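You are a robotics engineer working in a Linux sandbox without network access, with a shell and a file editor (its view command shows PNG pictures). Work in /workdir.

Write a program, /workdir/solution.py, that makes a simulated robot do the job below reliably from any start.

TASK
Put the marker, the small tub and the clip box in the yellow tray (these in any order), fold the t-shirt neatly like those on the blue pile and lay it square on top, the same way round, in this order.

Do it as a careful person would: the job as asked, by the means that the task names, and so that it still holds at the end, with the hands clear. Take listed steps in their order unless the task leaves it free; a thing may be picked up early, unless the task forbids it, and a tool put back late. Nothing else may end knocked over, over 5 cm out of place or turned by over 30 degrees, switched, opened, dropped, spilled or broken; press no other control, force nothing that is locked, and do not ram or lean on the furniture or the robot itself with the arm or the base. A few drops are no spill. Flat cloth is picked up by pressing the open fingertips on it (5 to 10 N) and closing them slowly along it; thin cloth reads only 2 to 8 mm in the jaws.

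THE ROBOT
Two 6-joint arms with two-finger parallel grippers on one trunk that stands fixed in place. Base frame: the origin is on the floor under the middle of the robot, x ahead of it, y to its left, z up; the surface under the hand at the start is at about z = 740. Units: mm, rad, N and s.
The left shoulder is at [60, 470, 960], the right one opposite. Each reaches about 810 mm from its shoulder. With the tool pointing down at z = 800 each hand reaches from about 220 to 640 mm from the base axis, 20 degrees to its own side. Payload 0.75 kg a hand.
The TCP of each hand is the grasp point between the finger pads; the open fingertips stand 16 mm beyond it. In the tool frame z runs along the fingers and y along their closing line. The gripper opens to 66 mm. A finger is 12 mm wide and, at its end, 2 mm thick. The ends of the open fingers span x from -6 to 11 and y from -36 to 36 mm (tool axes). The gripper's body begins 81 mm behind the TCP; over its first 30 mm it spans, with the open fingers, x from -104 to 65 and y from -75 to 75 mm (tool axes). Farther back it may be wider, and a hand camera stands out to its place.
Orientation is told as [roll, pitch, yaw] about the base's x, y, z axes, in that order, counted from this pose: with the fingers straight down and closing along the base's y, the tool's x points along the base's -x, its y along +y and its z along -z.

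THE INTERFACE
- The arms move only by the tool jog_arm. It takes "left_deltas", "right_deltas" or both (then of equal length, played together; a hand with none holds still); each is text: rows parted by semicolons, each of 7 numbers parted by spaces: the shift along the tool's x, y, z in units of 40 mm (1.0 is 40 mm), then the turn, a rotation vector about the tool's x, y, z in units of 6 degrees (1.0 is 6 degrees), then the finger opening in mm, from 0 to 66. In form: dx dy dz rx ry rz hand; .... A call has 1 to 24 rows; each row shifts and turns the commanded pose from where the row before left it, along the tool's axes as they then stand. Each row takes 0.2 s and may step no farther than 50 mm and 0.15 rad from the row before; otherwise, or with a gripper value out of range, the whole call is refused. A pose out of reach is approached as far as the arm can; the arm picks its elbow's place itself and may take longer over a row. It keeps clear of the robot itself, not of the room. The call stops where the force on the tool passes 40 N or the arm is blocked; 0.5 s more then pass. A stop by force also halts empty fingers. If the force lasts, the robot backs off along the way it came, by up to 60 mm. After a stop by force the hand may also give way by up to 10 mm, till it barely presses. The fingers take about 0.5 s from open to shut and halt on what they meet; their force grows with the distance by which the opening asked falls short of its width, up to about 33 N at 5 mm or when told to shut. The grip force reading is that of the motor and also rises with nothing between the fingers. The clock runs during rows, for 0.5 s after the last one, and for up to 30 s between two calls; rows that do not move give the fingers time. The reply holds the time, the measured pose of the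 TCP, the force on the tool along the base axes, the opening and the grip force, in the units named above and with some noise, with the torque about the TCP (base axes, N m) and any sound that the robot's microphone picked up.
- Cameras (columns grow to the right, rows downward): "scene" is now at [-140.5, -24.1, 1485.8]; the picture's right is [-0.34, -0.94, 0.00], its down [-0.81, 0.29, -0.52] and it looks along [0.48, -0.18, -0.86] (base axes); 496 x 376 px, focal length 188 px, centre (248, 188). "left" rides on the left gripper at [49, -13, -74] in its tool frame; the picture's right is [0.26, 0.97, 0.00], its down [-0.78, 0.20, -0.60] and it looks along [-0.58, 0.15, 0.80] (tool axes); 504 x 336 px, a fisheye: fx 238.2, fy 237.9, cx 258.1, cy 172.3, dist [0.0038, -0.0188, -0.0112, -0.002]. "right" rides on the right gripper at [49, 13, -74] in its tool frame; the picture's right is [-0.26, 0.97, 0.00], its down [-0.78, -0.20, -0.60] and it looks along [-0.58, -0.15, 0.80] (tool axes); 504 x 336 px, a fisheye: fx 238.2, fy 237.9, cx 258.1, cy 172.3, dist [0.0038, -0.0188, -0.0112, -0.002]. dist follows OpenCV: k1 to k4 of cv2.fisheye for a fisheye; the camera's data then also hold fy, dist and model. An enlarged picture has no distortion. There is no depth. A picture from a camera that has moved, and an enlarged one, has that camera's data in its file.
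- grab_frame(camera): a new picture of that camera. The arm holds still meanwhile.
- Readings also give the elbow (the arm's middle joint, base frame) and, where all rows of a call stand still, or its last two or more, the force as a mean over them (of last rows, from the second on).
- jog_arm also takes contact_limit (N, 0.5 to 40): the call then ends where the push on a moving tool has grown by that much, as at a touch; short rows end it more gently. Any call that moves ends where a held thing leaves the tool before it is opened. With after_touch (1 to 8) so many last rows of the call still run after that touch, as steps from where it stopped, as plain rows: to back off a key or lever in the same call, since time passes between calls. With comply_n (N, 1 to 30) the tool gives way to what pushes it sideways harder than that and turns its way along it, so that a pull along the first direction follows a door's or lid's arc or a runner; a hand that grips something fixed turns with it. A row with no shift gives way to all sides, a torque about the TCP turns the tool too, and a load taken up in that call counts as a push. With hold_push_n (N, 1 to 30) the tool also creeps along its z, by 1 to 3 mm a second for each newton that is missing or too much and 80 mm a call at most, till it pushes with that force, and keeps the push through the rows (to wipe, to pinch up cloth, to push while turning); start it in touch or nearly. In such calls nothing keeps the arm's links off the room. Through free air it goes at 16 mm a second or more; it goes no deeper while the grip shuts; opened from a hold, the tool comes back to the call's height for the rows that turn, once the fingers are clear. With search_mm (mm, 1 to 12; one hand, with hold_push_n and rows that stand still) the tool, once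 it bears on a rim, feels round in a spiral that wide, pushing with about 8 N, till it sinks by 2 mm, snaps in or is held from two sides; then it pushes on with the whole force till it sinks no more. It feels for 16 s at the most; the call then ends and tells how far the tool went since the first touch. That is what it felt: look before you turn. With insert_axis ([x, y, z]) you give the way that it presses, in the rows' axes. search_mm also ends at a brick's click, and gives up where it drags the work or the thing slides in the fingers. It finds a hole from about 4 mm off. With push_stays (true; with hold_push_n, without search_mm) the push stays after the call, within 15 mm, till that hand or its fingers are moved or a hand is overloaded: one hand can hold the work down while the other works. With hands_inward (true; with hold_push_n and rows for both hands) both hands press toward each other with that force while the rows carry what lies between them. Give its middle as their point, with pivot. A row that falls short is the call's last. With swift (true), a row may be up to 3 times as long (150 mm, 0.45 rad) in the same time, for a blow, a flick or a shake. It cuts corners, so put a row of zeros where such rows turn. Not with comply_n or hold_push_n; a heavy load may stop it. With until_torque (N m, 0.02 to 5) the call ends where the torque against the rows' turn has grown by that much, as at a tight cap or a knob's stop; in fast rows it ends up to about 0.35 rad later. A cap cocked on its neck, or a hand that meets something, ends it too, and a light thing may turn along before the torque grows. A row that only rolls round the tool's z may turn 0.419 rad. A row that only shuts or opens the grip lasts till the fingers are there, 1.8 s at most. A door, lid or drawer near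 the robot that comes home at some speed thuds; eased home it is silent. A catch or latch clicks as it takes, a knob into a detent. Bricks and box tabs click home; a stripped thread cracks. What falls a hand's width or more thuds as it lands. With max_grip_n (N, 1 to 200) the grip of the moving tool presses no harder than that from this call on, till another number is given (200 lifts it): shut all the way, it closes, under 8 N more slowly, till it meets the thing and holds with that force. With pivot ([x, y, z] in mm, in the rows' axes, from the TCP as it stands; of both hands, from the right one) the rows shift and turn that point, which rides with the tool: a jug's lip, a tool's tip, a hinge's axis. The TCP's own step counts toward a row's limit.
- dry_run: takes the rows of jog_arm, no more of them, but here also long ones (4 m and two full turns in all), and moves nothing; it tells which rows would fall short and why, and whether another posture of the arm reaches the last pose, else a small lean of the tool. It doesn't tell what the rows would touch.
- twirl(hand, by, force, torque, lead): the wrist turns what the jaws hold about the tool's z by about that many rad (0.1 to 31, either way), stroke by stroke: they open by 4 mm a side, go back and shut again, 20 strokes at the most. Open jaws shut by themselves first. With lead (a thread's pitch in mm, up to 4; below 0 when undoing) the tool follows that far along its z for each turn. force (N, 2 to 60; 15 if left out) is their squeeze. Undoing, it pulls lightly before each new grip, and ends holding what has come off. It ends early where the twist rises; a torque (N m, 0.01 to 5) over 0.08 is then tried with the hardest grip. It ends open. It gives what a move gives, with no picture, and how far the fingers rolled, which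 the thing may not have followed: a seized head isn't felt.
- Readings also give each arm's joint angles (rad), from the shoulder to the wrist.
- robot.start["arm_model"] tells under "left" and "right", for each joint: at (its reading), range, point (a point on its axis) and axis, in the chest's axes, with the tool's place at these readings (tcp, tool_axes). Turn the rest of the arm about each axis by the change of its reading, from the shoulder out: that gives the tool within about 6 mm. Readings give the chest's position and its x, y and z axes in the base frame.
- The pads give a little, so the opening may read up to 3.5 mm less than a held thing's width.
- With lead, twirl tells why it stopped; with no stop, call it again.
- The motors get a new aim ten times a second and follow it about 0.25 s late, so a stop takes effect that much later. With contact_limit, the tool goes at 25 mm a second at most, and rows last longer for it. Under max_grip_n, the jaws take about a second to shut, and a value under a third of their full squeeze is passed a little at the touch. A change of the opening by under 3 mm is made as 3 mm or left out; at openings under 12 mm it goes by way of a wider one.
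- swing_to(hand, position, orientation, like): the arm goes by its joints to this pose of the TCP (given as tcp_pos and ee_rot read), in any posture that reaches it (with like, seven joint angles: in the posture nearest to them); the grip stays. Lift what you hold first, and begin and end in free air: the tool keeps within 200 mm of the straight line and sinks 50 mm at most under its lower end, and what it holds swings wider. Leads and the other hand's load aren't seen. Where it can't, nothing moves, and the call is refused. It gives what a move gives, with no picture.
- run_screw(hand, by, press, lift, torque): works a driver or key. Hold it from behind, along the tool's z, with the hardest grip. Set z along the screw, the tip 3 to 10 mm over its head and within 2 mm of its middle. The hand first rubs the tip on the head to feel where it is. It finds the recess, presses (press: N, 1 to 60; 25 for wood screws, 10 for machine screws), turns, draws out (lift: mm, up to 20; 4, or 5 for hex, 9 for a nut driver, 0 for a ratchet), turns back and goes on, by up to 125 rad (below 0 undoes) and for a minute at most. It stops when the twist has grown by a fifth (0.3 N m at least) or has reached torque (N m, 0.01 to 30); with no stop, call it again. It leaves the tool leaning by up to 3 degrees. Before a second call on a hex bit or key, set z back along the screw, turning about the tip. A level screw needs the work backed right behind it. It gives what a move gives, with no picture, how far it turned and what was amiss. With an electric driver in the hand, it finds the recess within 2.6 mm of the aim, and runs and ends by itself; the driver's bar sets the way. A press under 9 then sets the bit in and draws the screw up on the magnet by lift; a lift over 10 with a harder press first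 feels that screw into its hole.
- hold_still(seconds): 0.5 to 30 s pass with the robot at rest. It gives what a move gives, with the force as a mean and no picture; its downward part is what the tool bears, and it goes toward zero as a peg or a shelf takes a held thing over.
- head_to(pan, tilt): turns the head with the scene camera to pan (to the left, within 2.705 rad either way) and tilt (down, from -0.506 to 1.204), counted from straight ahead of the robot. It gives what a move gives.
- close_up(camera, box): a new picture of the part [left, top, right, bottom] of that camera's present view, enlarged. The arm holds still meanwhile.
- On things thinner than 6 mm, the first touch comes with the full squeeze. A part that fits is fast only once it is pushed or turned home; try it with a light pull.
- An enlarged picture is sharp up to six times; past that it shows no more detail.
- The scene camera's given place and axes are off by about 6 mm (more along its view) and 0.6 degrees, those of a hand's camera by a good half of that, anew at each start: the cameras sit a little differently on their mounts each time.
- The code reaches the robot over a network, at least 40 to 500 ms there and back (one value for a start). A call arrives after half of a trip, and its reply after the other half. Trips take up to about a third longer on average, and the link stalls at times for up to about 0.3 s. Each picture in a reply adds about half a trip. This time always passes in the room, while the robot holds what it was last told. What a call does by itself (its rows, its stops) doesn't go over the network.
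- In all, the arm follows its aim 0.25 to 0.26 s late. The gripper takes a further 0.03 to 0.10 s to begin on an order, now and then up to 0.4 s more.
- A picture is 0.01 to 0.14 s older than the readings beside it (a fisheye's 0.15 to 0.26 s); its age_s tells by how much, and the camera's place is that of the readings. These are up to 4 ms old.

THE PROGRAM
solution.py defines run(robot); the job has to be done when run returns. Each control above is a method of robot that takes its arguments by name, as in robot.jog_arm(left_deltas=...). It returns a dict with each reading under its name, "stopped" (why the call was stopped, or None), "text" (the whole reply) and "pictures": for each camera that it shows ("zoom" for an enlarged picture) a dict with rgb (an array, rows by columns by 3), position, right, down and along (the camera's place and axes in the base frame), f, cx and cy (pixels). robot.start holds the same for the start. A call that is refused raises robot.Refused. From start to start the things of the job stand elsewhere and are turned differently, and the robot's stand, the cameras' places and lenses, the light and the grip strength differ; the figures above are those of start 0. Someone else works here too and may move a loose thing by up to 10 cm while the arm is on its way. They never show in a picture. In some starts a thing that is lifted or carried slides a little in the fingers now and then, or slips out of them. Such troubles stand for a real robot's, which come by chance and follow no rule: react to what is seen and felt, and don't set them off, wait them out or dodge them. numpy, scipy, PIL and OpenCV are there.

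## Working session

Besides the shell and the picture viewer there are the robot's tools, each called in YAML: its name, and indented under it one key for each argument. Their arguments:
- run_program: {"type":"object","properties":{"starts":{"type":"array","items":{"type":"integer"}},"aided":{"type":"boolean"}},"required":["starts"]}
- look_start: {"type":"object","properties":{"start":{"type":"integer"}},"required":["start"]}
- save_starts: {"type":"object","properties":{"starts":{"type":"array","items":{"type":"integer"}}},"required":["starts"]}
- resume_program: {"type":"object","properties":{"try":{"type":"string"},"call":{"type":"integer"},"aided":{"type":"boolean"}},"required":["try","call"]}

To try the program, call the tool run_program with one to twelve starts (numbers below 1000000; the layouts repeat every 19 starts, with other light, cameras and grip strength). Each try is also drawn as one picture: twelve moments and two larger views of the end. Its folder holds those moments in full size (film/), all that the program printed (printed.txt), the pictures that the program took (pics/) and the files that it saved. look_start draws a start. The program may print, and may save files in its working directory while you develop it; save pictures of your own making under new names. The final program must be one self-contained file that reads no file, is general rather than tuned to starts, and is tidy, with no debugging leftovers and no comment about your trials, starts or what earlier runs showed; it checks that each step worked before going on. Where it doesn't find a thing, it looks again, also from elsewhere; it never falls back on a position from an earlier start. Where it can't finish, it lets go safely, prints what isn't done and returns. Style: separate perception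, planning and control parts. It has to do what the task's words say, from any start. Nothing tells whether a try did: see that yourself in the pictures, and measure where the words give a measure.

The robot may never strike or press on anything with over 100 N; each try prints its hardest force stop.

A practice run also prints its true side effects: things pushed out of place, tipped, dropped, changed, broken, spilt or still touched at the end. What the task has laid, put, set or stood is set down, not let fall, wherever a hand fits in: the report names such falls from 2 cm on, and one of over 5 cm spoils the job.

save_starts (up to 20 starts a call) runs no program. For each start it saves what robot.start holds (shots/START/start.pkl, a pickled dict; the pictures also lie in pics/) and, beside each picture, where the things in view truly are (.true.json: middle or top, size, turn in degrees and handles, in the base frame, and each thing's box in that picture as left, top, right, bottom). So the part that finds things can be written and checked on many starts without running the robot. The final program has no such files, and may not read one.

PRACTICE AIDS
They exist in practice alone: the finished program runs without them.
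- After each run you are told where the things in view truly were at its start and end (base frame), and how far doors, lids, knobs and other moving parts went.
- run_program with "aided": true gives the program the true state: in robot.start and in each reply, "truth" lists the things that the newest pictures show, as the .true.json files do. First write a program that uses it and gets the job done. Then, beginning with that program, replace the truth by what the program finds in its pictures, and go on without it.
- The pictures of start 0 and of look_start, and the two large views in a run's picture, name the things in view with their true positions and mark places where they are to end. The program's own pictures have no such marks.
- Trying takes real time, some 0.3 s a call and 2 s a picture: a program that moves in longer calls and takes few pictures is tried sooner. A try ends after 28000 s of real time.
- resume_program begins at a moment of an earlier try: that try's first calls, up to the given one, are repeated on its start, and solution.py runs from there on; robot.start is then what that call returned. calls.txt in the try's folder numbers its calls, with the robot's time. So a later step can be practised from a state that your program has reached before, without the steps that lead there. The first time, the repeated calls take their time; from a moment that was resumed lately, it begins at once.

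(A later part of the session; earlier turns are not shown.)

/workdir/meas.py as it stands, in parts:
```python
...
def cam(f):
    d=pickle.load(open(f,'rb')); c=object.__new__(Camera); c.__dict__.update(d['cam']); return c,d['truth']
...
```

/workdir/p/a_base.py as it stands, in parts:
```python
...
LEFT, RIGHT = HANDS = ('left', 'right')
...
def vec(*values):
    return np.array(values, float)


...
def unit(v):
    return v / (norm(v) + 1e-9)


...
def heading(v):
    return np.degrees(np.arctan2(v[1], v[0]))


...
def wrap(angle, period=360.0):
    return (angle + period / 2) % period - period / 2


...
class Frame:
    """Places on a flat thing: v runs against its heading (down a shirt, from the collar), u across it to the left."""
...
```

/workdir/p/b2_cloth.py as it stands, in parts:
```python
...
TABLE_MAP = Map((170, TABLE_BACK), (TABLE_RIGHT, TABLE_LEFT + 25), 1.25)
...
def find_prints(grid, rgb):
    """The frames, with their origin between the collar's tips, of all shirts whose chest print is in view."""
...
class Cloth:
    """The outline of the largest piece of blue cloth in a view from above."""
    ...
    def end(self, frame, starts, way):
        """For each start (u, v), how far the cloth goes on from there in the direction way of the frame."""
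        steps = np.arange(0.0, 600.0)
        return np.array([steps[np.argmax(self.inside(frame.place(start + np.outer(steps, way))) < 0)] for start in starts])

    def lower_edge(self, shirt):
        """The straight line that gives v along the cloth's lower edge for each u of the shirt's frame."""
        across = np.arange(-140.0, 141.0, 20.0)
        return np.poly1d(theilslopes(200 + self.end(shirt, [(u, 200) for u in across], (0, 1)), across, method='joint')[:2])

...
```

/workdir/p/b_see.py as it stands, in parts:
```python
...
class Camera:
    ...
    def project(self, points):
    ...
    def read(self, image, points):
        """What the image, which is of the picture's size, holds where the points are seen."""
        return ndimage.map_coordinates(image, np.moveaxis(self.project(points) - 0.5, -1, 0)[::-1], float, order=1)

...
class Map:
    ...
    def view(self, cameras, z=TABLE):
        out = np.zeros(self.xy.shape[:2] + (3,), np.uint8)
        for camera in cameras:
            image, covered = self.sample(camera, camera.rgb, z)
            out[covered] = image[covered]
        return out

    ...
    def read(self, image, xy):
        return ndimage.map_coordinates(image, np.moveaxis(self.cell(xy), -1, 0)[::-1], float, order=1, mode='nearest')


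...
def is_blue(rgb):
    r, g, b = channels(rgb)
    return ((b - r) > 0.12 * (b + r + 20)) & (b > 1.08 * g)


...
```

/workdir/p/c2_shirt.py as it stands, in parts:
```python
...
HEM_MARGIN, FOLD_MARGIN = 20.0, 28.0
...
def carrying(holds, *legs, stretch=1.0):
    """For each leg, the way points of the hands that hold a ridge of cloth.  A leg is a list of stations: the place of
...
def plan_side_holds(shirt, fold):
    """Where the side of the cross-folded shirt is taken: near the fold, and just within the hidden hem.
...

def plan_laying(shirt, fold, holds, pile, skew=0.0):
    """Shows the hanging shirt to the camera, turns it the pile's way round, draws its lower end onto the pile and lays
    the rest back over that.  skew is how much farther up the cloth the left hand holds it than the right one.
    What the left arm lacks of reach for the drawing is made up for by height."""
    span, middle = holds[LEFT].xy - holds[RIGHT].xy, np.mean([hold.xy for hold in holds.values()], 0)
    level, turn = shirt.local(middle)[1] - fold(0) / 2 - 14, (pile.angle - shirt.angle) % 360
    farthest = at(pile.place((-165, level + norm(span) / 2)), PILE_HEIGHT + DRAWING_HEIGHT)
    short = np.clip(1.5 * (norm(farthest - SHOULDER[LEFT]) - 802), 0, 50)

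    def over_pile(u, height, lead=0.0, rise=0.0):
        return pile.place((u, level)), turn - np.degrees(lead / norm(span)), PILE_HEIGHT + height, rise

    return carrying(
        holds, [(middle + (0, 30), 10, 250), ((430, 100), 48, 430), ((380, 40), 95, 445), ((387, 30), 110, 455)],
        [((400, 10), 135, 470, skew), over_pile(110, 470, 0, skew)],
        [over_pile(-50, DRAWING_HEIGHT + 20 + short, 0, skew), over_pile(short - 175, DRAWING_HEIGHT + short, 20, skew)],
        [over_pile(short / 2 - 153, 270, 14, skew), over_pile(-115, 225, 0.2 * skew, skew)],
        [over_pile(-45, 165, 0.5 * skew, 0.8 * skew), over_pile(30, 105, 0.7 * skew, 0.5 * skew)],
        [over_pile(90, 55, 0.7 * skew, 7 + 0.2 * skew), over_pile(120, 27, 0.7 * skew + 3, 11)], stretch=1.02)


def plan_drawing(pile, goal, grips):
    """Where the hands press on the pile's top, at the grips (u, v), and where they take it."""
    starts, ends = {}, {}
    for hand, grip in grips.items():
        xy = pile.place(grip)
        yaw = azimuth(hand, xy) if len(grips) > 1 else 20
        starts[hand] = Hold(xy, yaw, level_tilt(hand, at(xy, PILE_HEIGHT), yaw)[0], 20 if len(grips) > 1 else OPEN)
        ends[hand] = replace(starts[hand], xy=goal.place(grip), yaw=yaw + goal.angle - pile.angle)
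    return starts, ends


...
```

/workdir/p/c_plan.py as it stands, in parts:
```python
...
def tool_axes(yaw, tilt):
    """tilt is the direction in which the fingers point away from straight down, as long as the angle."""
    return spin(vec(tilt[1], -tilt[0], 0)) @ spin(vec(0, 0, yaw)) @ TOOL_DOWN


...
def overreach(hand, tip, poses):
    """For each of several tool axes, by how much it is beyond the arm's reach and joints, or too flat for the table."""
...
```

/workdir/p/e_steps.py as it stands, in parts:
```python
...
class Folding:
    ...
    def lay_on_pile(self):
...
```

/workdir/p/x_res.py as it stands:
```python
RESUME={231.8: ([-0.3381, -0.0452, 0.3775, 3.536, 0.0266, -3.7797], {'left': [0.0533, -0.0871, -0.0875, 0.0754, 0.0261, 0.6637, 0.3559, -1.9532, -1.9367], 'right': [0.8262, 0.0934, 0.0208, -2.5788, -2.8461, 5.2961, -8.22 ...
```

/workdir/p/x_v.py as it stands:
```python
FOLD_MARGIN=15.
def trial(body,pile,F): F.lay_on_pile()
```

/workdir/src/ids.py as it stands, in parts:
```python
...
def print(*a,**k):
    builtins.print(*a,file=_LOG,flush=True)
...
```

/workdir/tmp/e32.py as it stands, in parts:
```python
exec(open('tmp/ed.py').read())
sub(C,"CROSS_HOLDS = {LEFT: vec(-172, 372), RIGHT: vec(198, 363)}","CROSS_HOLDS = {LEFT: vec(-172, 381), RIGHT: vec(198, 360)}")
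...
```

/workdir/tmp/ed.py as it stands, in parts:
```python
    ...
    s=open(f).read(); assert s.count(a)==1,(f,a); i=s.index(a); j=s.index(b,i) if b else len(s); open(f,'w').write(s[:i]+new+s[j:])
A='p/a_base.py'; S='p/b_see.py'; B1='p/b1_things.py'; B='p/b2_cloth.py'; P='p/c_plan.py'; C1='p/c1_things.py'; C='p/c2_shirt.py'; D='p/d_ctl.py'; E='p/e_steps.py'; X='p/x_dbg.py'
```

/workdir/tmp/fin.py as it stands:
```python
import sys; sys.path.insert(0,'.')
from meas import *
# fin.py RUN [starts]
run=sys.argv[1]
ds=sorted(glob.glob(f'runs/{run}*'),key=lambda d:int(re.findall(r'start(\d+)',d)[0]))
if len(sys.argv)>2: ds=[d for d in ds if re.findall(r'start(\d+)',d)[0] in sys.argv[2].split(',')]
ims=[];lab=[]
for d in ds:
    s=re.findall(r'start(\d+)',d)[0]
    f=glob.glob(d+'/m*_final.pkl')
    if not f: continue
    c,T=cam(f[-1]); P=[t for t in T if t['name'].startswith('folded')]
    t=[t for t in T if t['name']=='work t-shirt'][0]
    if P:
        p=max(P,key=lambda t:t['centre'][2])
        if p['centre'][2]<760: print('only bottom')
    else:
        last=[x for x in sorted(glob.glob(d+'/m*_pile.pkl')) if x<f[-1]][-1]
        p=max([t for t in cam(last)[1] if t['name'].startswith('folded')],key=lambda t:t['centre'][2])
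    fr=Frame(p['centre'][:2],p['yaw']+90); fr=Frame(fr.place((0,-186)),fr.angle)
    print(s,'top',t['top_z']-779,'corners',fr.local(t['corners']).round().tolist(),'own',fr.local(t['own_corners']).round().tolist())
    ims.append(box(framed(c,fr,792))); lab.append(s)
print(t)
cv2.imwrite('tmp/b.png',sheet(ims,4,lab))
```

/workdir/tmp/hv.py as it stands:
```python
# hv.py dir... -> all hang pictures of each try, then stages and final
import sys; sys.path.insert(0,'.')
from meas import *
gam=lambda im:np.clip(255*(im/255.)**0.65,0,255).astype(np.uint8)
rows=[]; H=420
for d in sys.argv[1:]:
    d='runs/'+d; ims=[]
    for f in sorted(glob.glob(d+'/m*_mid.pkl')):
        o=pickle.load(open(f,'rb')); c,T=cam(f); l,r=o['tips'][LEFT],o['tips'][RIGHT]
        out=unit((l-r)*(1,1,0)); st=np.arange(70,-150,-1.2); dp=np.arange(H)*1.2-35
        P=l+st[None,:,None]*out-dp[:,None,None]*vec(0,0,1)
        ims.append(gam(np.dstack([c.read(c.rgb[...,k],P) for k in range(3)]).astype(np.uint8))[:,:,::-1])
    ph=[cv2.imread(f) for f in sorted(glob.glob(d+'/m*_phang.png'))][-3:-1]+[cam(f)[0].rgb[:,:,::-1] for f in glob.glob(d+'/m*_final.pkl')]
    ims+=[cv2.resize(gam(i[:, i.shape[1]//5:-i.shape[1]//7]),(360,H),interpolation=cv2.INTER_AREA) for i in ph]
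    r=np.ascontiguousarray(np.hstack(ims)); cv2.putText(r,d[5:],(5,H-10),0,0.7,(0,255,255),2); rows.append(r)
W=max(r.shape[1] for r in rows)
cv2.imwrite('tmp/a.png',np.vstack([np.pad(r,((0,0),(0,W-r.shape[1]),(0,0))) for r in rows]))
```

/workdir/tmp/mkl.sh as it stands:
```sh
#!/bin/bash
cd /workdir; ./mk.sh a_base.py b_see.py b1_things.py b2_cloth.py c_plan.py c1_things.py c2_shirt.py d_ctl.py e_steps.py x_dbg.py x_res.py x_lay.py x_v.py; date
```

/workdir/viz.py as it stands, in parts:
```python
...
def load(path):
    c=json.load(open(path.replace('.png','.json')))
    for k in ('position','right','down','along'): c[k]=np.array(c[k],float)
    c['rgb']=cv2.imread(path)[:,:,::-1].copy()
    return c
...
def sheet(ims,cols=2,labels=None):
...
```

View /workdir/tmp/a.png

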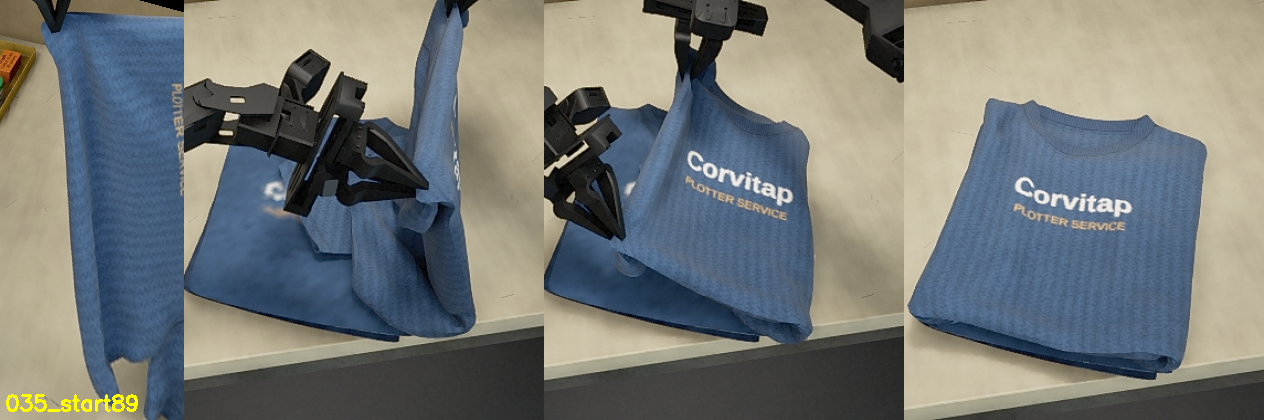

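```bash
cd /workdir && cat > tmp/t_lift.py <<'E'
import sys; sys.path.insert(0,'.')
src=''.join(open('p/'+f).read() for f in 'a_base.py b_see.py b1_things.py b2_cloth.py c_plan.py c1_things.py c2_shirt.py'.split())
exec(src)
np.set_printoptions(precision=0,suppress=True,linewidth=200)
shirt=Frame((208,230),180.9); fold=np.poly1d([0,377]); FOLD_MARGIN=19
holds=plan_side_holds(shirt,fold); print(holds)
middle=np.mean([h.xy for h in holds.values()],0)
def rep(legs):
    for h in HANDS:
        out=[]
        for leg in legs:
            for tip,yaw,tilt in leg[h]:
                ax=tool_axes(yaw,tilt); o=overreach(h,tip,ax[None])[0]
                # direction of the ridge in the fingers
                r0=unit(vec(*(holds[h].xy-middle),0)); r=ax@tool_axes(holds[h].yaw,holds[h].tilt).T@r0
                k=len(out); allp={g:[p for l in legs for p in l[g]] for g in HANDS}
                line=unit(allp[h][k][0]-allp[LEFT if h==RIGHT else RIGHT][k][0])
                wr=tip-216*ax[:,2]
                out.append(f'z{tip[2]-740:.0f} tw{wrap(heading(r)-heading(line)):.0f} up{np.degrees(np.arcsin(r[2])):.0f}'+(f' !{o:.0f}' if o>0.5 else '')+f' wx{wr[0]:.0f}')
        print(h,' | '.join(out))
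for st in ([(middle + (0, 30), 10, 250), ((430, 100), 48, 430), ((380, 40), 95, 445), ((387, 30), 110, 455)],
           [(middle + (0, 30), 0, 250), ((435, 110), 5, 440), ((400, 70), 60, 470), ((387, 30), 110, 455)],
           [(middle + (0, 0), 0, 250), ((435, 60), 15, 440), ((400, 60), 60, 470), ((387, 30), 110, 455)]):
    rep(carrying(holds,st,stretch=1.02)); print()
for pile in (Frame((438,-188),-21),Frame((438,-175),-21),Frame((438,-188),-12),Frame((420,-188),-15),Frame((438,-170),-10)):
    print(pile.origin,pile.angle); L=plan_laying(shirt,fold,holds,pile,8)
    rep(L[1:]); print()
E
python3 tmp/t_lift.py
```

```text
{'left': Hold(xy=array([568.,  93.]), yaw=-179.1, tilt=array([22.,  0.]), opening=56), 'right': Hold(xy=array([305., 101.]), yaw=8.900000000000006, tilt=array([19.,  3.]), opening=64)}
left z104 tw0 up-0 wx489 | z152 tw0 up-0 wx489 | z201 tw-0 up-0 wx489 | z250 tw0 up-0 wx487 | z286 tw-0 up-0 wx477 | z322 tw0 up-0 wx470 | z358 tw0 up-0 wx453 | z394 tw0 up-0 wx432 | z430 tw2 up5 wx398 | z434 tw0 up-0 wx377 | z438 tw0 up-0 wx347 | z441 tw-2 up-5 wx320 | z445 tw-5 up-9 wx273 | z455 tw-9 up-12 wx240
right z104 tw0 up0 wx233 | z152 tw0 up0 wx234 | z201 tw0 up0 wx238 | z250 tw-1 up-5 wx224 | z286 tw-1 up-5 wx235 | z322 tw-1 up-5 wx249 | z358 tw-1 up-5 wx267 | z394 tw-1 up-5 wx288 | z430 tw-2 up-10 wx298 | z434 tw0 up-10 wx302 | z438 tw1 up-5 wx308 | z441 tw1 up-5 wx322 | z445 tw2 up-5 wx338 | z455 tw4 up-9 wx397

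left z104 tw0 up-0 wx489 | z152 tw0 up-0 wx490 | z201 tw0 up-0 wx490 | z250 tw0 up-0 wx491 | z298 tw0 up-0 wx489 | z345 tw2 up5 wx470 | z392 tw5 up9 wx451 | z440 tw9 up12 wx433 | z448 tw6 up8 wx415 | z455 tw3 up4 wx393 | z462 tw0 up-0 wx368 | z470 tw0 up-0 wx333 | z465 tw0 up-0 wx302 | z460 tw-3 up-4 wx260 | z455 tw-7 up-7 wx220
right z104 tw0 up0 wx232 | z152 tw0 up0 wx231 | z201 tw0 up0 wx230 | z250 tw0 up0 wx230 | z298 tw0 up0 wx231 | z345 tw0 up0 wx233 | z392 tw0 up0 wx236 | z440 tw-0 up0 wx239 | z448 tw-3 up-4 wx246 | z455 tw-2 up-5 wx276 | z462 tw-3 up-10 wx282 | z470 tw-2 up-10 wx313 | z465 tw1 up-10 wx330 | z460 tw3 up-10 wx362 | z455 tw4 up-9 wx397

left z104 tw0 up-0 wx490 | z152 tw0 up-0 wx490 | z201 tw0 up-0 wx491 | z250 tw0 up-0 wx491 | z298 tw0 up-0 wx486 | z345 tw-0 up-0 wx478 | z392 tw3 up4 wx453 | z440 tw4 up4 wx439 | z450 tw0 up-0 wx410 | z460 tw0 up-0 wx373 | z470 tw0 up-0 wx333 | z465 tw0 up-0 wx302 | z460 tw-3 up-4 wx260 | z455 tw-7 up-7 wx220
right z104 tw0 up0 wx232 | z152 tw0 up0 wx232 | z201 tw0 up0 wx231 | z250 tw0 up0 wx230 | z298 tw0 up0 wx234 | z345 tw0 up0 wx239 | z392 tw-1 up-5 wx227 | z440 tw-3 up-9 wx220 | z450 tw-2 up-10 wx235 | z460 tw0 up-10 wx247 | z470 tw1 up-10 wx272 | z465 tw1 up-5 wx301 | z460 tw2 up-5 wx343 | z455 tw4 up-9 wx397

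[ 438. -188.] -21
left z464 tw19 up-30 wx394 | z474 tw18 up-17 wx414 | z487 tw18 up-8 wx445 | z500 tw15 up-4 wx453 | z513 tw15 up-3 wx442 | z482 tw15 up-3 wx427 | z451 tw15 up-3 wx413 | z420 tw15 up-3 wx399 | z389 tw20 up-3 wx368 | z382 tw25 up-4 wx342 | z376 tw35 up-6 wx298 | z369 tw45 up-4 wx254 | z341 tw40 up-6 wx272 | z313 tw35 up-6 wx291 | z290 tw29 up-7 wx309 | z268 tw24 up-8 wx325 | z238 tw17 up-10 wx350 | z207 tw12 up-9 wx376 | z177 tw8 up-6 wx401 | z146 tw4 up-4 wx425 | z122 tw3 up-4 wx430 | z98 tw3 up-4 wx435 | z72 tw3 up-4 wx447
right z460 tw-3 up4 wx382 | z466 tw-8 up6 wx402 | z479 tw-12 up9 wx428 | z492 tw-17 up10 wx454 | z505 tw-28 up12 wx466 | z474 tw-21 up14 wx476 | z443 tw-14 up14 wx488 | z412 tw-10 up11 wx497 | z381 tw-5 up9 wx513 | z374 tw-2 up5 wx519 | z368 tw-2 up5 wx508 | z361 tw-1 up5 wx498 | z333 tw-1 up5 wx512 | z305 tw-1 up5 wx517 | z282 tw-1 up5 wx526 | z260 tw-1 up5 wx535 | z230 tw-1 up5 wx547 | z201 tw-1 up5 wx559 | z171 tw-1 up5 wx572 | z142 tw-1 up5 wx586 | z116 tw-1 up5 wx589 | z90 tw-2 up5 wx592 | z60 tw-2 up5 wx594

[ 438. -175.] -21
left z464 tw19 up-30 wx394 | z474 tw18 up-17 wx414 | z487 tw17 up-10 wx439 | z500 tw18 up-8 wx432 | z513 tw19 up-7 wx421 | z482 tw15 up-4 wx426 | z451 tw15 up-4 wx411 | z420 tw15 up-4 wx397 | z389 tw19 up-5 wx366 | z382 tw24 up-6 wx340 | z376 tw30 up-5 wx316 | z369 tw40 up-3 wx272 | z341 tw35 up-6 wx291 | z313 tw30 up-5 wx310 | z290 tw24 up-6 wx326 | z268 tw19 up-7 wx342 | z238 tw14 up-6 wx370 | z207 tw9 up-5 wx395 | z177 tw4 up-3 wx420 | z146 tw0 up-0 wx444 | z122 tw-0 up-0 wx450 | z98 tw0 up-0 wx455 | z72 tw0 up-0 wx468
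right z460 tw0 up0 wx394 | z466 tw-4 up3 wx417 | z479 tw-8 up6 wx444 | z492 tw-14 up6 wx466 | z505 tw-24 up8 wx478 | z474 tw-17 up10 wx488 | z443 tw-12 up10 wx500 | z412 tw-7 up7 wx509 | z381 tw-3 up4 wx525 | z374 tw-3 up4 wx512 | z368 tw-2 up5 wx500 | z361 tw-2 up5 wx490 | z333 tw-1 up5 wx503 | z305 tw-1 up5 wx509 | z282 tw-1 up5 wx518 | z260 tw-1 up5 wx528 | z230 tw-1 up5 wx540 | z201 tw-1 up5 wx552 | z171 tw-1 up5 wx565 | z142 tw-1 up5 wx578 | z116 tw-1 up5 wx589 | z90 tw-3 up9 wx575 | z60 tw-4 up9 wx576

[ 438. -188.] -12
left z464 tw19 up-30 wx394 | z474 tw18 up-17 wx414 | z484 tw17 up-11 wx423 | z494 tw14 up-6 wx426 | z503 tw9 up-3 wx423 | z513 tw10 up-3 wx403 | z490 tw10 up-3 wx395 | z467 tw10 up-2 wx388 | z443 tw10 up-1 wx380 | z420 tw15 up-0 wx355 | z410 tw25 up-0 wx318 | z400 tw40 up3 !3 wx262 | z357 tw35 up-0 wx279 | z313 tw35 up-6 wx276 | z268 tw24 up-6 wx305 | z238 tw14 up-5 wx348 | z207 tw9 up-5 wx369 | z177 tw4 up-3 wx391 | z146 tw0 up-0 wx409 | z122 tw0 up-0 wx412 | z98 tw0 up-0 wx415 | z72 tw0 up-0 wx422
right z460 tw0 up0 wx394 | z466 tw-4 up3 wx417 | z476 tw-8 up6 wx436 | z486 tw-13 up7 wx455 | z495 tw-23 up10 wx458 | z505 tw-28 up10 wx478 | z482 tw-23 up10 wx489 | z459 tw-17 up10 wx501 | z435 tw-12 up10 wx517 | z412 tw-10 up11 wx516 | z402 tw-8 up13 wx509 | z392 tw-5 up14 wx506 | z349 tw-2 up10 wx537 | z305 tw-0 up5 wx562 | z260 tw-0 up5 wx574 | z230 tw-0 up5 wx581 | z201 tw-0 up5 wx583 | z171 tw-1 up5 wx586 | z142 tw-1 up5 wx589 | z116 tw-2 up5 wx590 | z90 tw-2 up5 wx592 | z60 tw-4 up9 wx578

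[ 420. -188.] -15
left z464 tw19 up-30 wx394 | z474 tw18 up-17 wx414 | z487 tw17 up-11 wx416 | z500 tw14 up-6 wx412 | z513 tw14 up-5 wx385 | z484 tw10 up-3 wx393 | z455 tw10 up-3 wx382 | z427 tw10 up-2 wx373 | z398 tw15 up-3 wx346 | z391 tw20 up-2 wx325 | z385 tw30 up-0 wx286 | z378 tw45 up-0 !2 wx226 | z345 tw35 up-0 wx263 | z313 tw30 up-2 wx281 | z290 tw25 up-4 wx297 | z268 tw19 up-5 wx312 | z238 tw14 up-6 wx336 | z207 tw8 up-6 wx357 | z177 tw4 up-3 wx380 | z146 tw0 up-0 wx401 | z122 tw0 up-0 wx405 | z98 tw0 up-0 wx408 | z72 tw0 up-0 wx418
right z460 tw0 up0 wx394 | z466 tw-4 up3 wx417 | z479 tw-8 up6 wx442 | z492 tw-14 up6 wx462 | z505 tw-19 up7 wx490 | z476 tw-17 up10 wx485 | z447 tw-12 up10 wx499 | z419 tw-10 up11 wx498 | z390 tw-5 up9 wx515 | z383 tw-3 up9 wx513 | z377 tw-3 up10 wx506 | z370 tw-2 up10 wx500 | z337 tw-0 up5 wx528 | z305 tw-0 up5 wx531 | z282 tw-0 up5 wx537 | z260 tw-0 up5 wx543 | z230 tw-0 up5 wx551 | z201 tw-0 up5 wx560 | z171 tw-0 up5 wx570 | z142 tw-1 up5 wx573 | z116 tw-1 up5 wx575 | z90 tw-2 up5 wx577 | z60 tw-2 up5 wx578

[ 438. -170.] -10
left z464 tw19 up-30 wx394 | z474 tw18 up-17 wx414 | z487 tw17 up-11 wx412 | z500 tw13 up-7 wx401 | z513 tw14 up-6 wx372 | z486 tw9 up-3 wx384 | z459 tw9 up-3 wx377 | z432 tw10 up-3 wx371 | z405 tw15 up-3 wx347 | z399 tw20 up-2 wx330 | z392 tw30 up-2 wx293 | z385 tw40 up-0 !2 wx255 | z349 tw35 up-3 wx272 | z313 tw30 up-5 wx289 | z290 tw24 up-6 wx303 | z268 tw19 up-5 wx319 | z238 tw14 up-6 wx341 | z207 tw8 up-6 wx361 | z177 tw4 up-4 wx380 | z146 tw-0 up-0 wx400 | z122 tw0 up-0 wx402 | z98 tw0 up-0 wx404 | z72 tw0 up-0 wx410
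right z460 tw-3 up4 wx382 | z466 tw-8 up6 wx402 | z479 tw-12 up9 wx435 | z492 tw-18 up8 wx464 | z505 tw-29 up7 wx480 | z478 tw-23 up10 wx494 | z451 tw-17 up10 wx507 | z424 tw-16 up13 wx506 | z397 tw-10 up11 wx523 | z391 tw-9 up12 wx517 | z384 tw-6 up14 wx516 | z377 tw-4 up14 wx517 | z341 tw-1 up15 wx530 | z305 tw-0 up10 wx554 | z282 tw-0 up10 wx558 | z260 tw-0 up10 wx561 | z230 tw-0 up10 wx567 | z201 tw-1 up10 wx568 | z171 tw-2 up10 wx570 | z142 tw-3 up10 wx572 | z116 tw-3 up9 wx573 | z90 tw-4 up9 wx574 | z60 tw-5 up9 wx574
```

```bash
cd /workdir && python3 - <<'E'
exec(open('tmp/ed.py').read())
s=open(C).read() if False else None
src=open('p/c2_shirt.py').read()
i=src.index('def plan_laying'); j=src.index('def plan_drawing')
f=src[i:j].replace("[(middle + (0, 30), 10, 250), ((430, 100), 48, 430), ((380, 40), 95, 445), ((387, 30), 110, 455)]","[(middle + (0, 20), 0, 250), ((435, 90), 5, 450), ((400, 60), 60, 470), ((387, 30), 110, 455)]")
open('p/x_v.py','w').write(f+"def trial(body,pile,F): F.lay_on_pile()\n")
E
./mk.sh a_base.py b_see.py b1_things.py b2_cloth.py c_plan.py c1_things.py c2_shirt.py d_ctl.py e_steps.py x_dbg.py x_var.py x_res.py x_try.py x_v.py
```

```text
(no output)
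```

resume_program:
  try: "033_start89"
  call: 199
  aided: true

```text
start 89: the program ran to its end; ended at 282 s after 35 calls; force stops 0; side effects: tee pile was pushed out of place; picture: runs/036_start89/film.png
truly, at the start (base frame, mm): marker middle [650.0, 169.0, 750.0], turned -111.0 degrees; yellow tray top [356.0, 181.0, 744.0], turned -93.0 degrees; small tub middle [513.0, 242.0, 763.0], turned -96.0 degrees; clip box middle [493.0, 75.0, 754.0], turned -129.0 degrees; work t-shirt middle [543.0, -171.0, 757.0], its own corners (two of the hem, then the upper outer ends) [[769.0, -450.0, 742.0], [291.0, -436.0, 742.0], [457.0, 14.0, 743.0], [637.0, -1.0, 741.0]], the middle of its top edge [566.0, -48.0, 776.0], 49% lying open; yellow tray middle [356.0, 181.0, 755.0], turned -93.0 degrees
truly, at the end (base frame, mm): marker middle [769.0, 510.0, 754.0], turned 1.0 degrees; small tub middle [713.0, 440.0, 767.0], turned -18.0 degrees; clip box middle [812.0, 448.0, 758.0], turned 0.0 degrees; work t-shirt middle [419.0, -194.0, 791.0], its own corners (two of the hem, then the upper outer ends) [[582.0, -187.0, 790.0], [500.0, -245.0, 788.0], [489.0, -177.0, 780.0], [442.0, -257.0, 788.0]], the middle of its top edge [595.0, -260.0, 781.0], 29% lying open; folded blue t-shirt middle [443.0, -196.0, 769.0], turned -112.0 degrees; folded blue t-shirt middle [456.0, -189.0, 749.0], turned -114.0 degrees
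```

```bash
cd /workdir; python3 tmp/hv.py 035_start89 036_start89; grep -E "SKEW|LAID|pinch" runs/036_start89/log.txt | cut -c1-420; python3 tmp/fin.py 036 | head -1
```

```text
## Folding.pinch ({left:H(553,93;-179;[17.  0.]), right:H(305,100;9;[18.  3.])}, {left:2.6, right:4.4}, {right:[18.   0.3]}) call 2 t 231.8 real 2
=> pinch {left:H(553,93;-179;[17.  0.]), right:H(305,100;9;[18.  3.])}
SKEW 17.2 dz -5.5
LAID F(624,-265;-22.3) print in pile frame [-0.7 -8.5] -1.1
89 top 55.0 corners [[-137.0, 347.0], [-152.0, 42.0], [125.0, 27.0], [147.0, 362.0]] own [[60.0, 60.0], [-24.0, 115.0], [35.0, 150.0], [-57.0, 164.0]]
```

View /workdir/tmp/a.png

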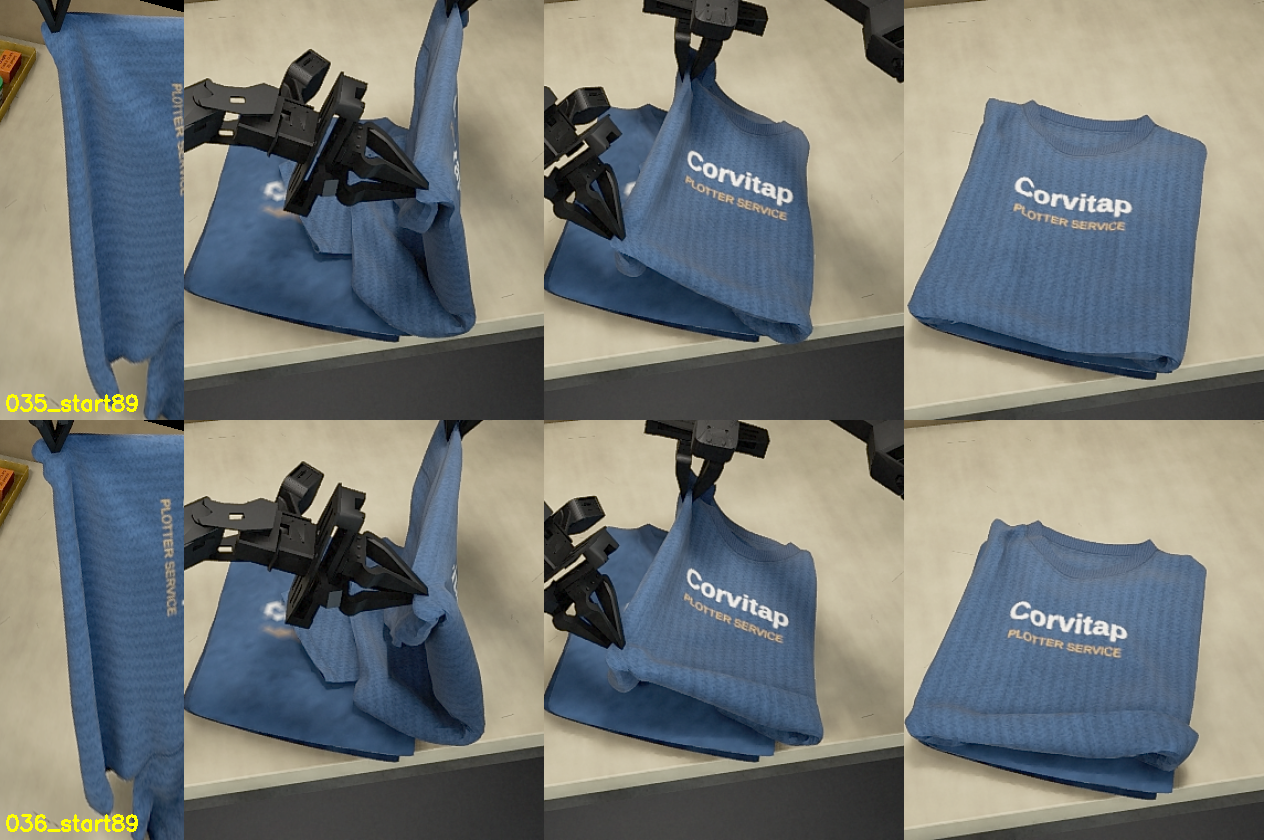

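```bash
cd /workdir && cat > tmp/t_snag.py <<'E'
import sys; sys.path.insert(0,'.')
from meas import *
ims=[];lab=[]
for d in sorted(glob.glob('runs/032*'))+sorted(glob.glob('runs/033*')):
    out=[]
    for f in sorted(glob.glob(d+'/m*_lg*z.pkl'))[:4]:
        o=pickle.load(open(f,'rb')); c,T=cam(f); tip,ax=o['pose']
        pts=tip+np.array([ax[:,1]*s+vec(0,0,-k) for s in np.arange(-30,31,5.) for k in (0,8,16,24)])
        b=c.read(is_blue(c.rgb),pts).mean(); out.append(round(b,2))
        if b>0.03 or len(ims)<3:
            im=c.rgb[:,:,::-1].copy()
            for p in c.project(pts): cv2.circle(im,tuple(p.astype(int)),2,(0,255,255),-1)
            ims.append(cv2.resize(im,(400,300))); lab.append(d[5:]+f[-12:-5])
    print(d,out)
cv2.imwrite('tmp/a.png',sheet(ims[:20],5,lab[:20]))
E
python3 tmp/t_snag.py
```

```text
runs/032_start67 [np.float64(0.0), np.float64(0.7)]
runs/033_start79 [np.float64(0.0), np.float64(0.0), np.float64(0.0), np.float64(0.0)]
runs/033_start80 [np.float64(0.0), np.float64(0.0), np.float64(0.0), np.float64(0.02)]
runs/033_start81 [np.float64(0.0), np.float64(0.0), np.float64(0.0), np.float64(0.0)]
runs/033_start82 [np.float64(0.0), np.float64(0.0), np.float64(0.0), np.float64(0.0)]
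runs/033_start83 [np.float64(0.0), np.float64(0.0), np.float64(0.0), np.float64(0.06)]
runs/033_start84 [np.float64(0.0), np.float64(0.0), np.float64(0.0), np.float64(0.0)]
runs/033_start85 [np.float64(0.0), np.float64(0.0), np.float64(0.0), np.float64(0.02)]
runs/033_start86 [np.float64(0.0), np.float64(0.0), np.float64(0.0), np.float64(0.0)]
runs/033_start87 [np.float64(0.0), np.float64(0.0), np.float64(0.0), np.float64(0.04)]
runs/033_start88 [np.float64(0.0), np.float64(0.0), np.float64(0.0), np.float64(0.02)]
runs/033_start89 [np.float64(0.0), np.float64(0.0), np.float64(0.0), np.float64(0.0)]
runs/033_start90 [np.float64(0.0), np.float64(0.0), np.float64(0.0), np.float64(0.02)]
```

View /workdir/tmp/a.png

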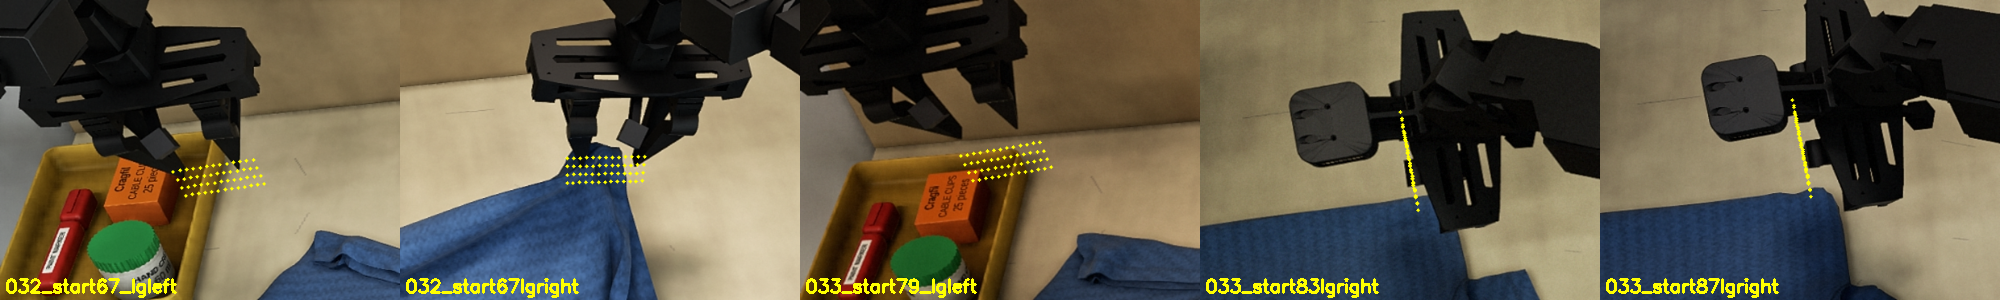

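```bash
cd /workdir && for d in runs/033_*; do echo $(basename $d) $(grep DROOP $d/log.txt | cut -d' ' -f2) "|" $(grep EDGE $d/log.txt | cut -d' ' -f2- | tr '\n' ';'); done; python3 tmp/sh.py 033 031 | tail -30; cat tmp/ed.py
```

```text
033_start79 5.3 9.7 | 671.4 669 674;381.6 391 373;381.7 384 379;382.0 383 381;382.0 383 381;
033_start80 6.3 9.0 | 668.0 660 676;676.1 671 681;381.4 391 372;381.8 387 376;382.8 389 377;382.8 389 377;
033_start81 7.7 10.0 | 682.0 680 684;371.2 377 366;371.4 373 370;371.4 367 376;371.4 367 376;
033_start82 2.7 | 673.5 675 672;386.0 394 378;386.0 394 378;386.0 394 378;
033_start83 2.0 | 673.2 675 672;388.0 392 384;388.3 392 384;388.3 392 384;
033_start84 2.0 | 670.3 672 668;388.6 390 387;388.4 390 386;388.4 390 386;
033_start85 2.7 | 677.2 675 679;376.0 376 376;376.0 376 376;376.0 376 376;
033_start86 13.0 4.7 | 675.2 674 677;379.7 393 366;380.0 390 370;379.5 385 374;379.5 385 374;
033_start87 0.7 | 670.0 671 669;390.0 390 390;391.0 391 391;391.0 391 391;
033_start88 28.7 7.7 | 674.0 678 670;377.0 377 377;374.3 375 374;377.0 370 384;377.0 370 384;
033_start89 5.7 3.7 | 672.7 671 674;378.4 384 372;376.8 383 370;377.2 384 370;377.2 384 370;
033_start90 21.3 6.3 | 670.6 671 670;386.2 393 379;384.6 393 376;385.0 388 382;385.0 388 382;
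033_start79 [21. 35. 45. 54. 64. 73.] fold 381.0 corner [141.  42.]
033_start80 [17. 29. 40. 49. 60. 79.] fold 377.0 corner [138.  27.]
033_start81 [12. 32. 43. 54. 55. 58.] fold 376.0 corner [130.  30.]
033_start82 [10. 22. 31. 42. 54. 76.] fold 379.0 corner [149.  25.]
033_start83 [12. 21. 33. 43. 56. 72.] fold 384.0 corner [156.  25.]
033_start84 [19. 23. 30. 42. 56. 74.] fold 386.0 corner [143.  26.]
033_start85 [12. 23. 32. 42. 53. 69.] fold 376.0 corner [127.  27.]
033_start86 [18. 26. 36. 45. 56. 71.] fold 374.0 corner [134.  25.]
033_start87 [17. 20. 31. 41. 53. 69.] fold 391.0 corner [133.  27.]
033_start88 [19. 25. 38. 44. 51. 59.] fold 384.0 corner [142.  32.]
033_start89 [12. 21. 34. 45. 54. 65.] fold 371.0 corner [132.  26.]
033_start90 [ 21.  30.  38.  49.  56. 100.] fold 383.0 corner [123.  20.]
031_start68 [12. 24. 37. 52. 71. 82.] fold 383.0 corner [149.  43.]
031_start69 [11. 22. 31. 41. 52. 66.] fold 377.0 corner [133.  30.]
031_start70 [12. 23. 33. 43. 55. 69.] fold 373.0 corner [135.  27.]
031_start71 [10. 20. 30. 39. 49. 63.] fold 381.0 corner [141.  20.]
031_start72 [11. 21. 30. 41. 52. 58.] fold 368.0 corner [132.  38.]
031_start73 [14. 29. 44. 55. 73. 82.] fold 383.0 corner [145.  39.]
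031_start74 [11. 19. 30. 42. 52. 63.] fold 382.0 corner [136.  21.]
031_start75 [18. 20. 29. 38. 49. 61.] fold 394.0 corner [99. 26.]
031_start76 [13. 25. 34. 48. 65. 66.] fold 376.0 corner [121.  31.]
031_start77 [16. 34. 47. 49. 53. 59.] fold 371.0 corner [166.  54.]
031_start78 [10. 18. 28. 37. 49. 65.] fold 382.0 corner [150.  28.]
def sub(f,a,b):
    s=open(f).read(); assert s.count(a)==1,(f,a,s.count(a)); open(f,'w').write(s.replace(a,b))
def between(f,a,b,new):
    s=open(f).read(); assert s.count(a)==1,(f,a); i=s.index(a); j=s.index(b,i) if b else len(s); open(f,'w').write(s[:i]+new+s[j:])
A='p/a_base.py'; S='p/b_see.py'; B1='p/b1_things.py'; B='p/b2_cloth.py'; P='p/c_plan.py'; C1='p/c1_things.py'; C='p/c2_shirt.py'; D='p/d_ctl.py'; E='p/e_steps.py'; X='p/x_dbg.py'
```

View /workdir/tmp/a.png

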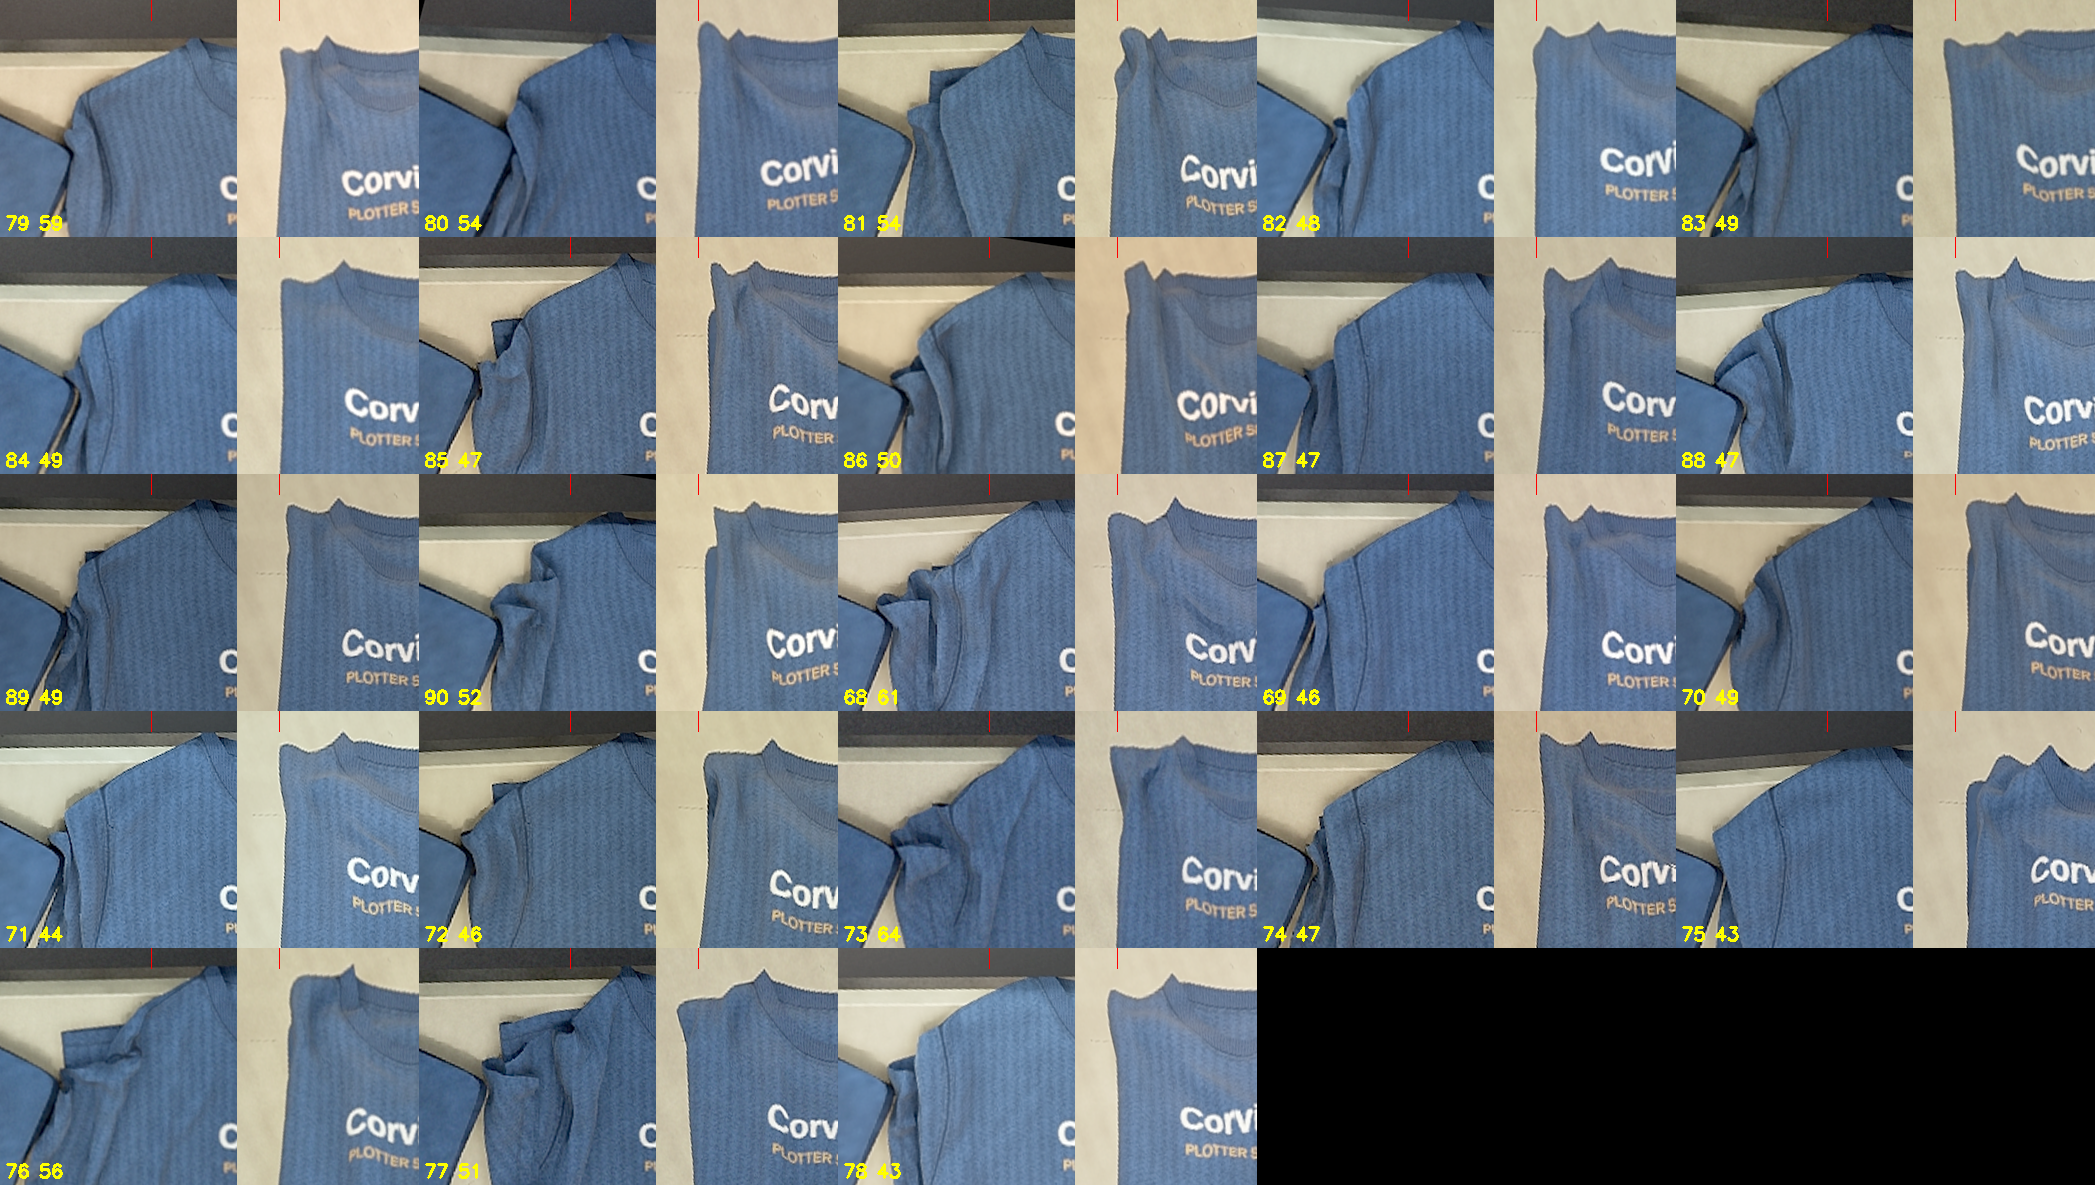

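```bash
cd /workdir && cat > tmp/t_loc.py <<'E'
import sys; sys.path.insert(0,'.')
src=''.join(open('p/'+f).read() for f in 'a_base.py b_see.py b1_things.py b2_cloth.py'.split()); exec(src)
import glob,pickle
for d in sorted(glob.glob('runs/031*')+glob.glob('runs/033*')+glob.glob('runs/027*')):
    f=sorted(glob.glob(d+'/m*_see.pkl'))[-1]; cams=[]
    for l in pickle.load(open(f,'rb')):
        c=object.__new__(Camera); c.__dict__.update(l['cam']); cams.append(c)
    rgb=TABLE_MAP.view(cams,748)
    S=[s for s in find_prints(TABLE_MAP,rgb) if abs(wrap(s.angle-180))<30]
    if not S: continue
    s=S[0]; cl=Cloth(TABLE_MAP,rgb,TABLE_MAP.xy[...,1]<-20); line=cl.lower_edge(s)
    print(d[5:],round(line(143)),(200+cl.end(s,[(u,200) for u in (100,115,130,143,157,171,185)],(0,1))-line(143)).round())
E
python3 tmp/t_loc.py
```

```text
027_start55 378 [ 0.  1.  1.  0. -2. -3. -3.]
027_start56 376 [0. 0. 1. 3. 5. 6. 4.]
027_start57 388 [-2. -1. -1. -2. -1. -1. -1.]
027_start58 373 [-1.  0.  1.  2.  4.  5.  4.]
027_start59 378 [-1. -2. -1. -1. -1. -2. -2.]
027_start60 385 [-0.  1.  1. -0.  1.  1. -0.]
027_start61 388 [-1. -1. -1. -1. -1. -1. -1.]
027_start62 379 [-0. -0. -0. -1. -1. -1. -2.]
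027_start63 382 [ 0.  0. -1.  0.  0. -1. -3.]
027_start64 383 [-1. -1. -0. -0. -0. -0. -1.]
027_start65 382 [-1. -1. -1. -0. -1. -3. -6.]
027_start66 382 [-0.  1.  1. -0.  1.  1.  2.]
031_start68 383 [-1.  0.  1.  2.  4.  3.  3.]
031_start69 377 [-1. -0. -0. -0. -0. -2. -1.]
031_start70 373 [0. 0. 0. 0. 0. 1. 1.]
031_start71 381 [ 0.  0. -1.  0.  0. -1. -1.]
031_start72 368 [-1.  0.  1.  0.  1.  0. -2.]
031_start73 383 [ 1. -0. -0.  2.  3.  3. -0.]
031_start74 382 [1. 3. 4. 4. 6. 6. 5.]
031_start75 394 [-2. -1.  1.  2.  3.  4.  4.]
031_start76 376 [-2. -1. -1.  0.  1.  1.  1.]
031_start77 371 [-0. -0. -0. -0. -1. -1. -2.]
031_start78 382 [ 0.  0.  1. -1. -1. -2. -2.]
033_start79 381 [0. 0. 1. 1. 1. 2. 3.]
033_start80 377 [ 2.  2. -0. -0. -1. -1. -3.]
033_start81 376 [  0.   2.   1.  -2.  -4.  -7. -12.]
033_start82 379 [  2.   1.  -2.  -4.  -6.  -8. -12.]
033_start83 384 [ 1.  2. -0. -0. -1. -2. -2.]
033_start84 386 [ 1. -0. -0. -0. -0.  1. -0.]
033_start85 376 [ 0. -1.  0.  0.  2. -1. -1.]
033_start86 374 [-0. -0.  1.  1.  2.  2.  3.]
033_start87 391 [-1. -1.  0.  0.  0.  1. -2.]
033_start88 384 [-1. -0. -2. -1. -0. -1. -3.]
033_start89 371 [2. 3. 3. 4. 3. 3. 2.]
033_start90 383 [ 0. -1.  0.  0.  0.  3.  2.]
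```

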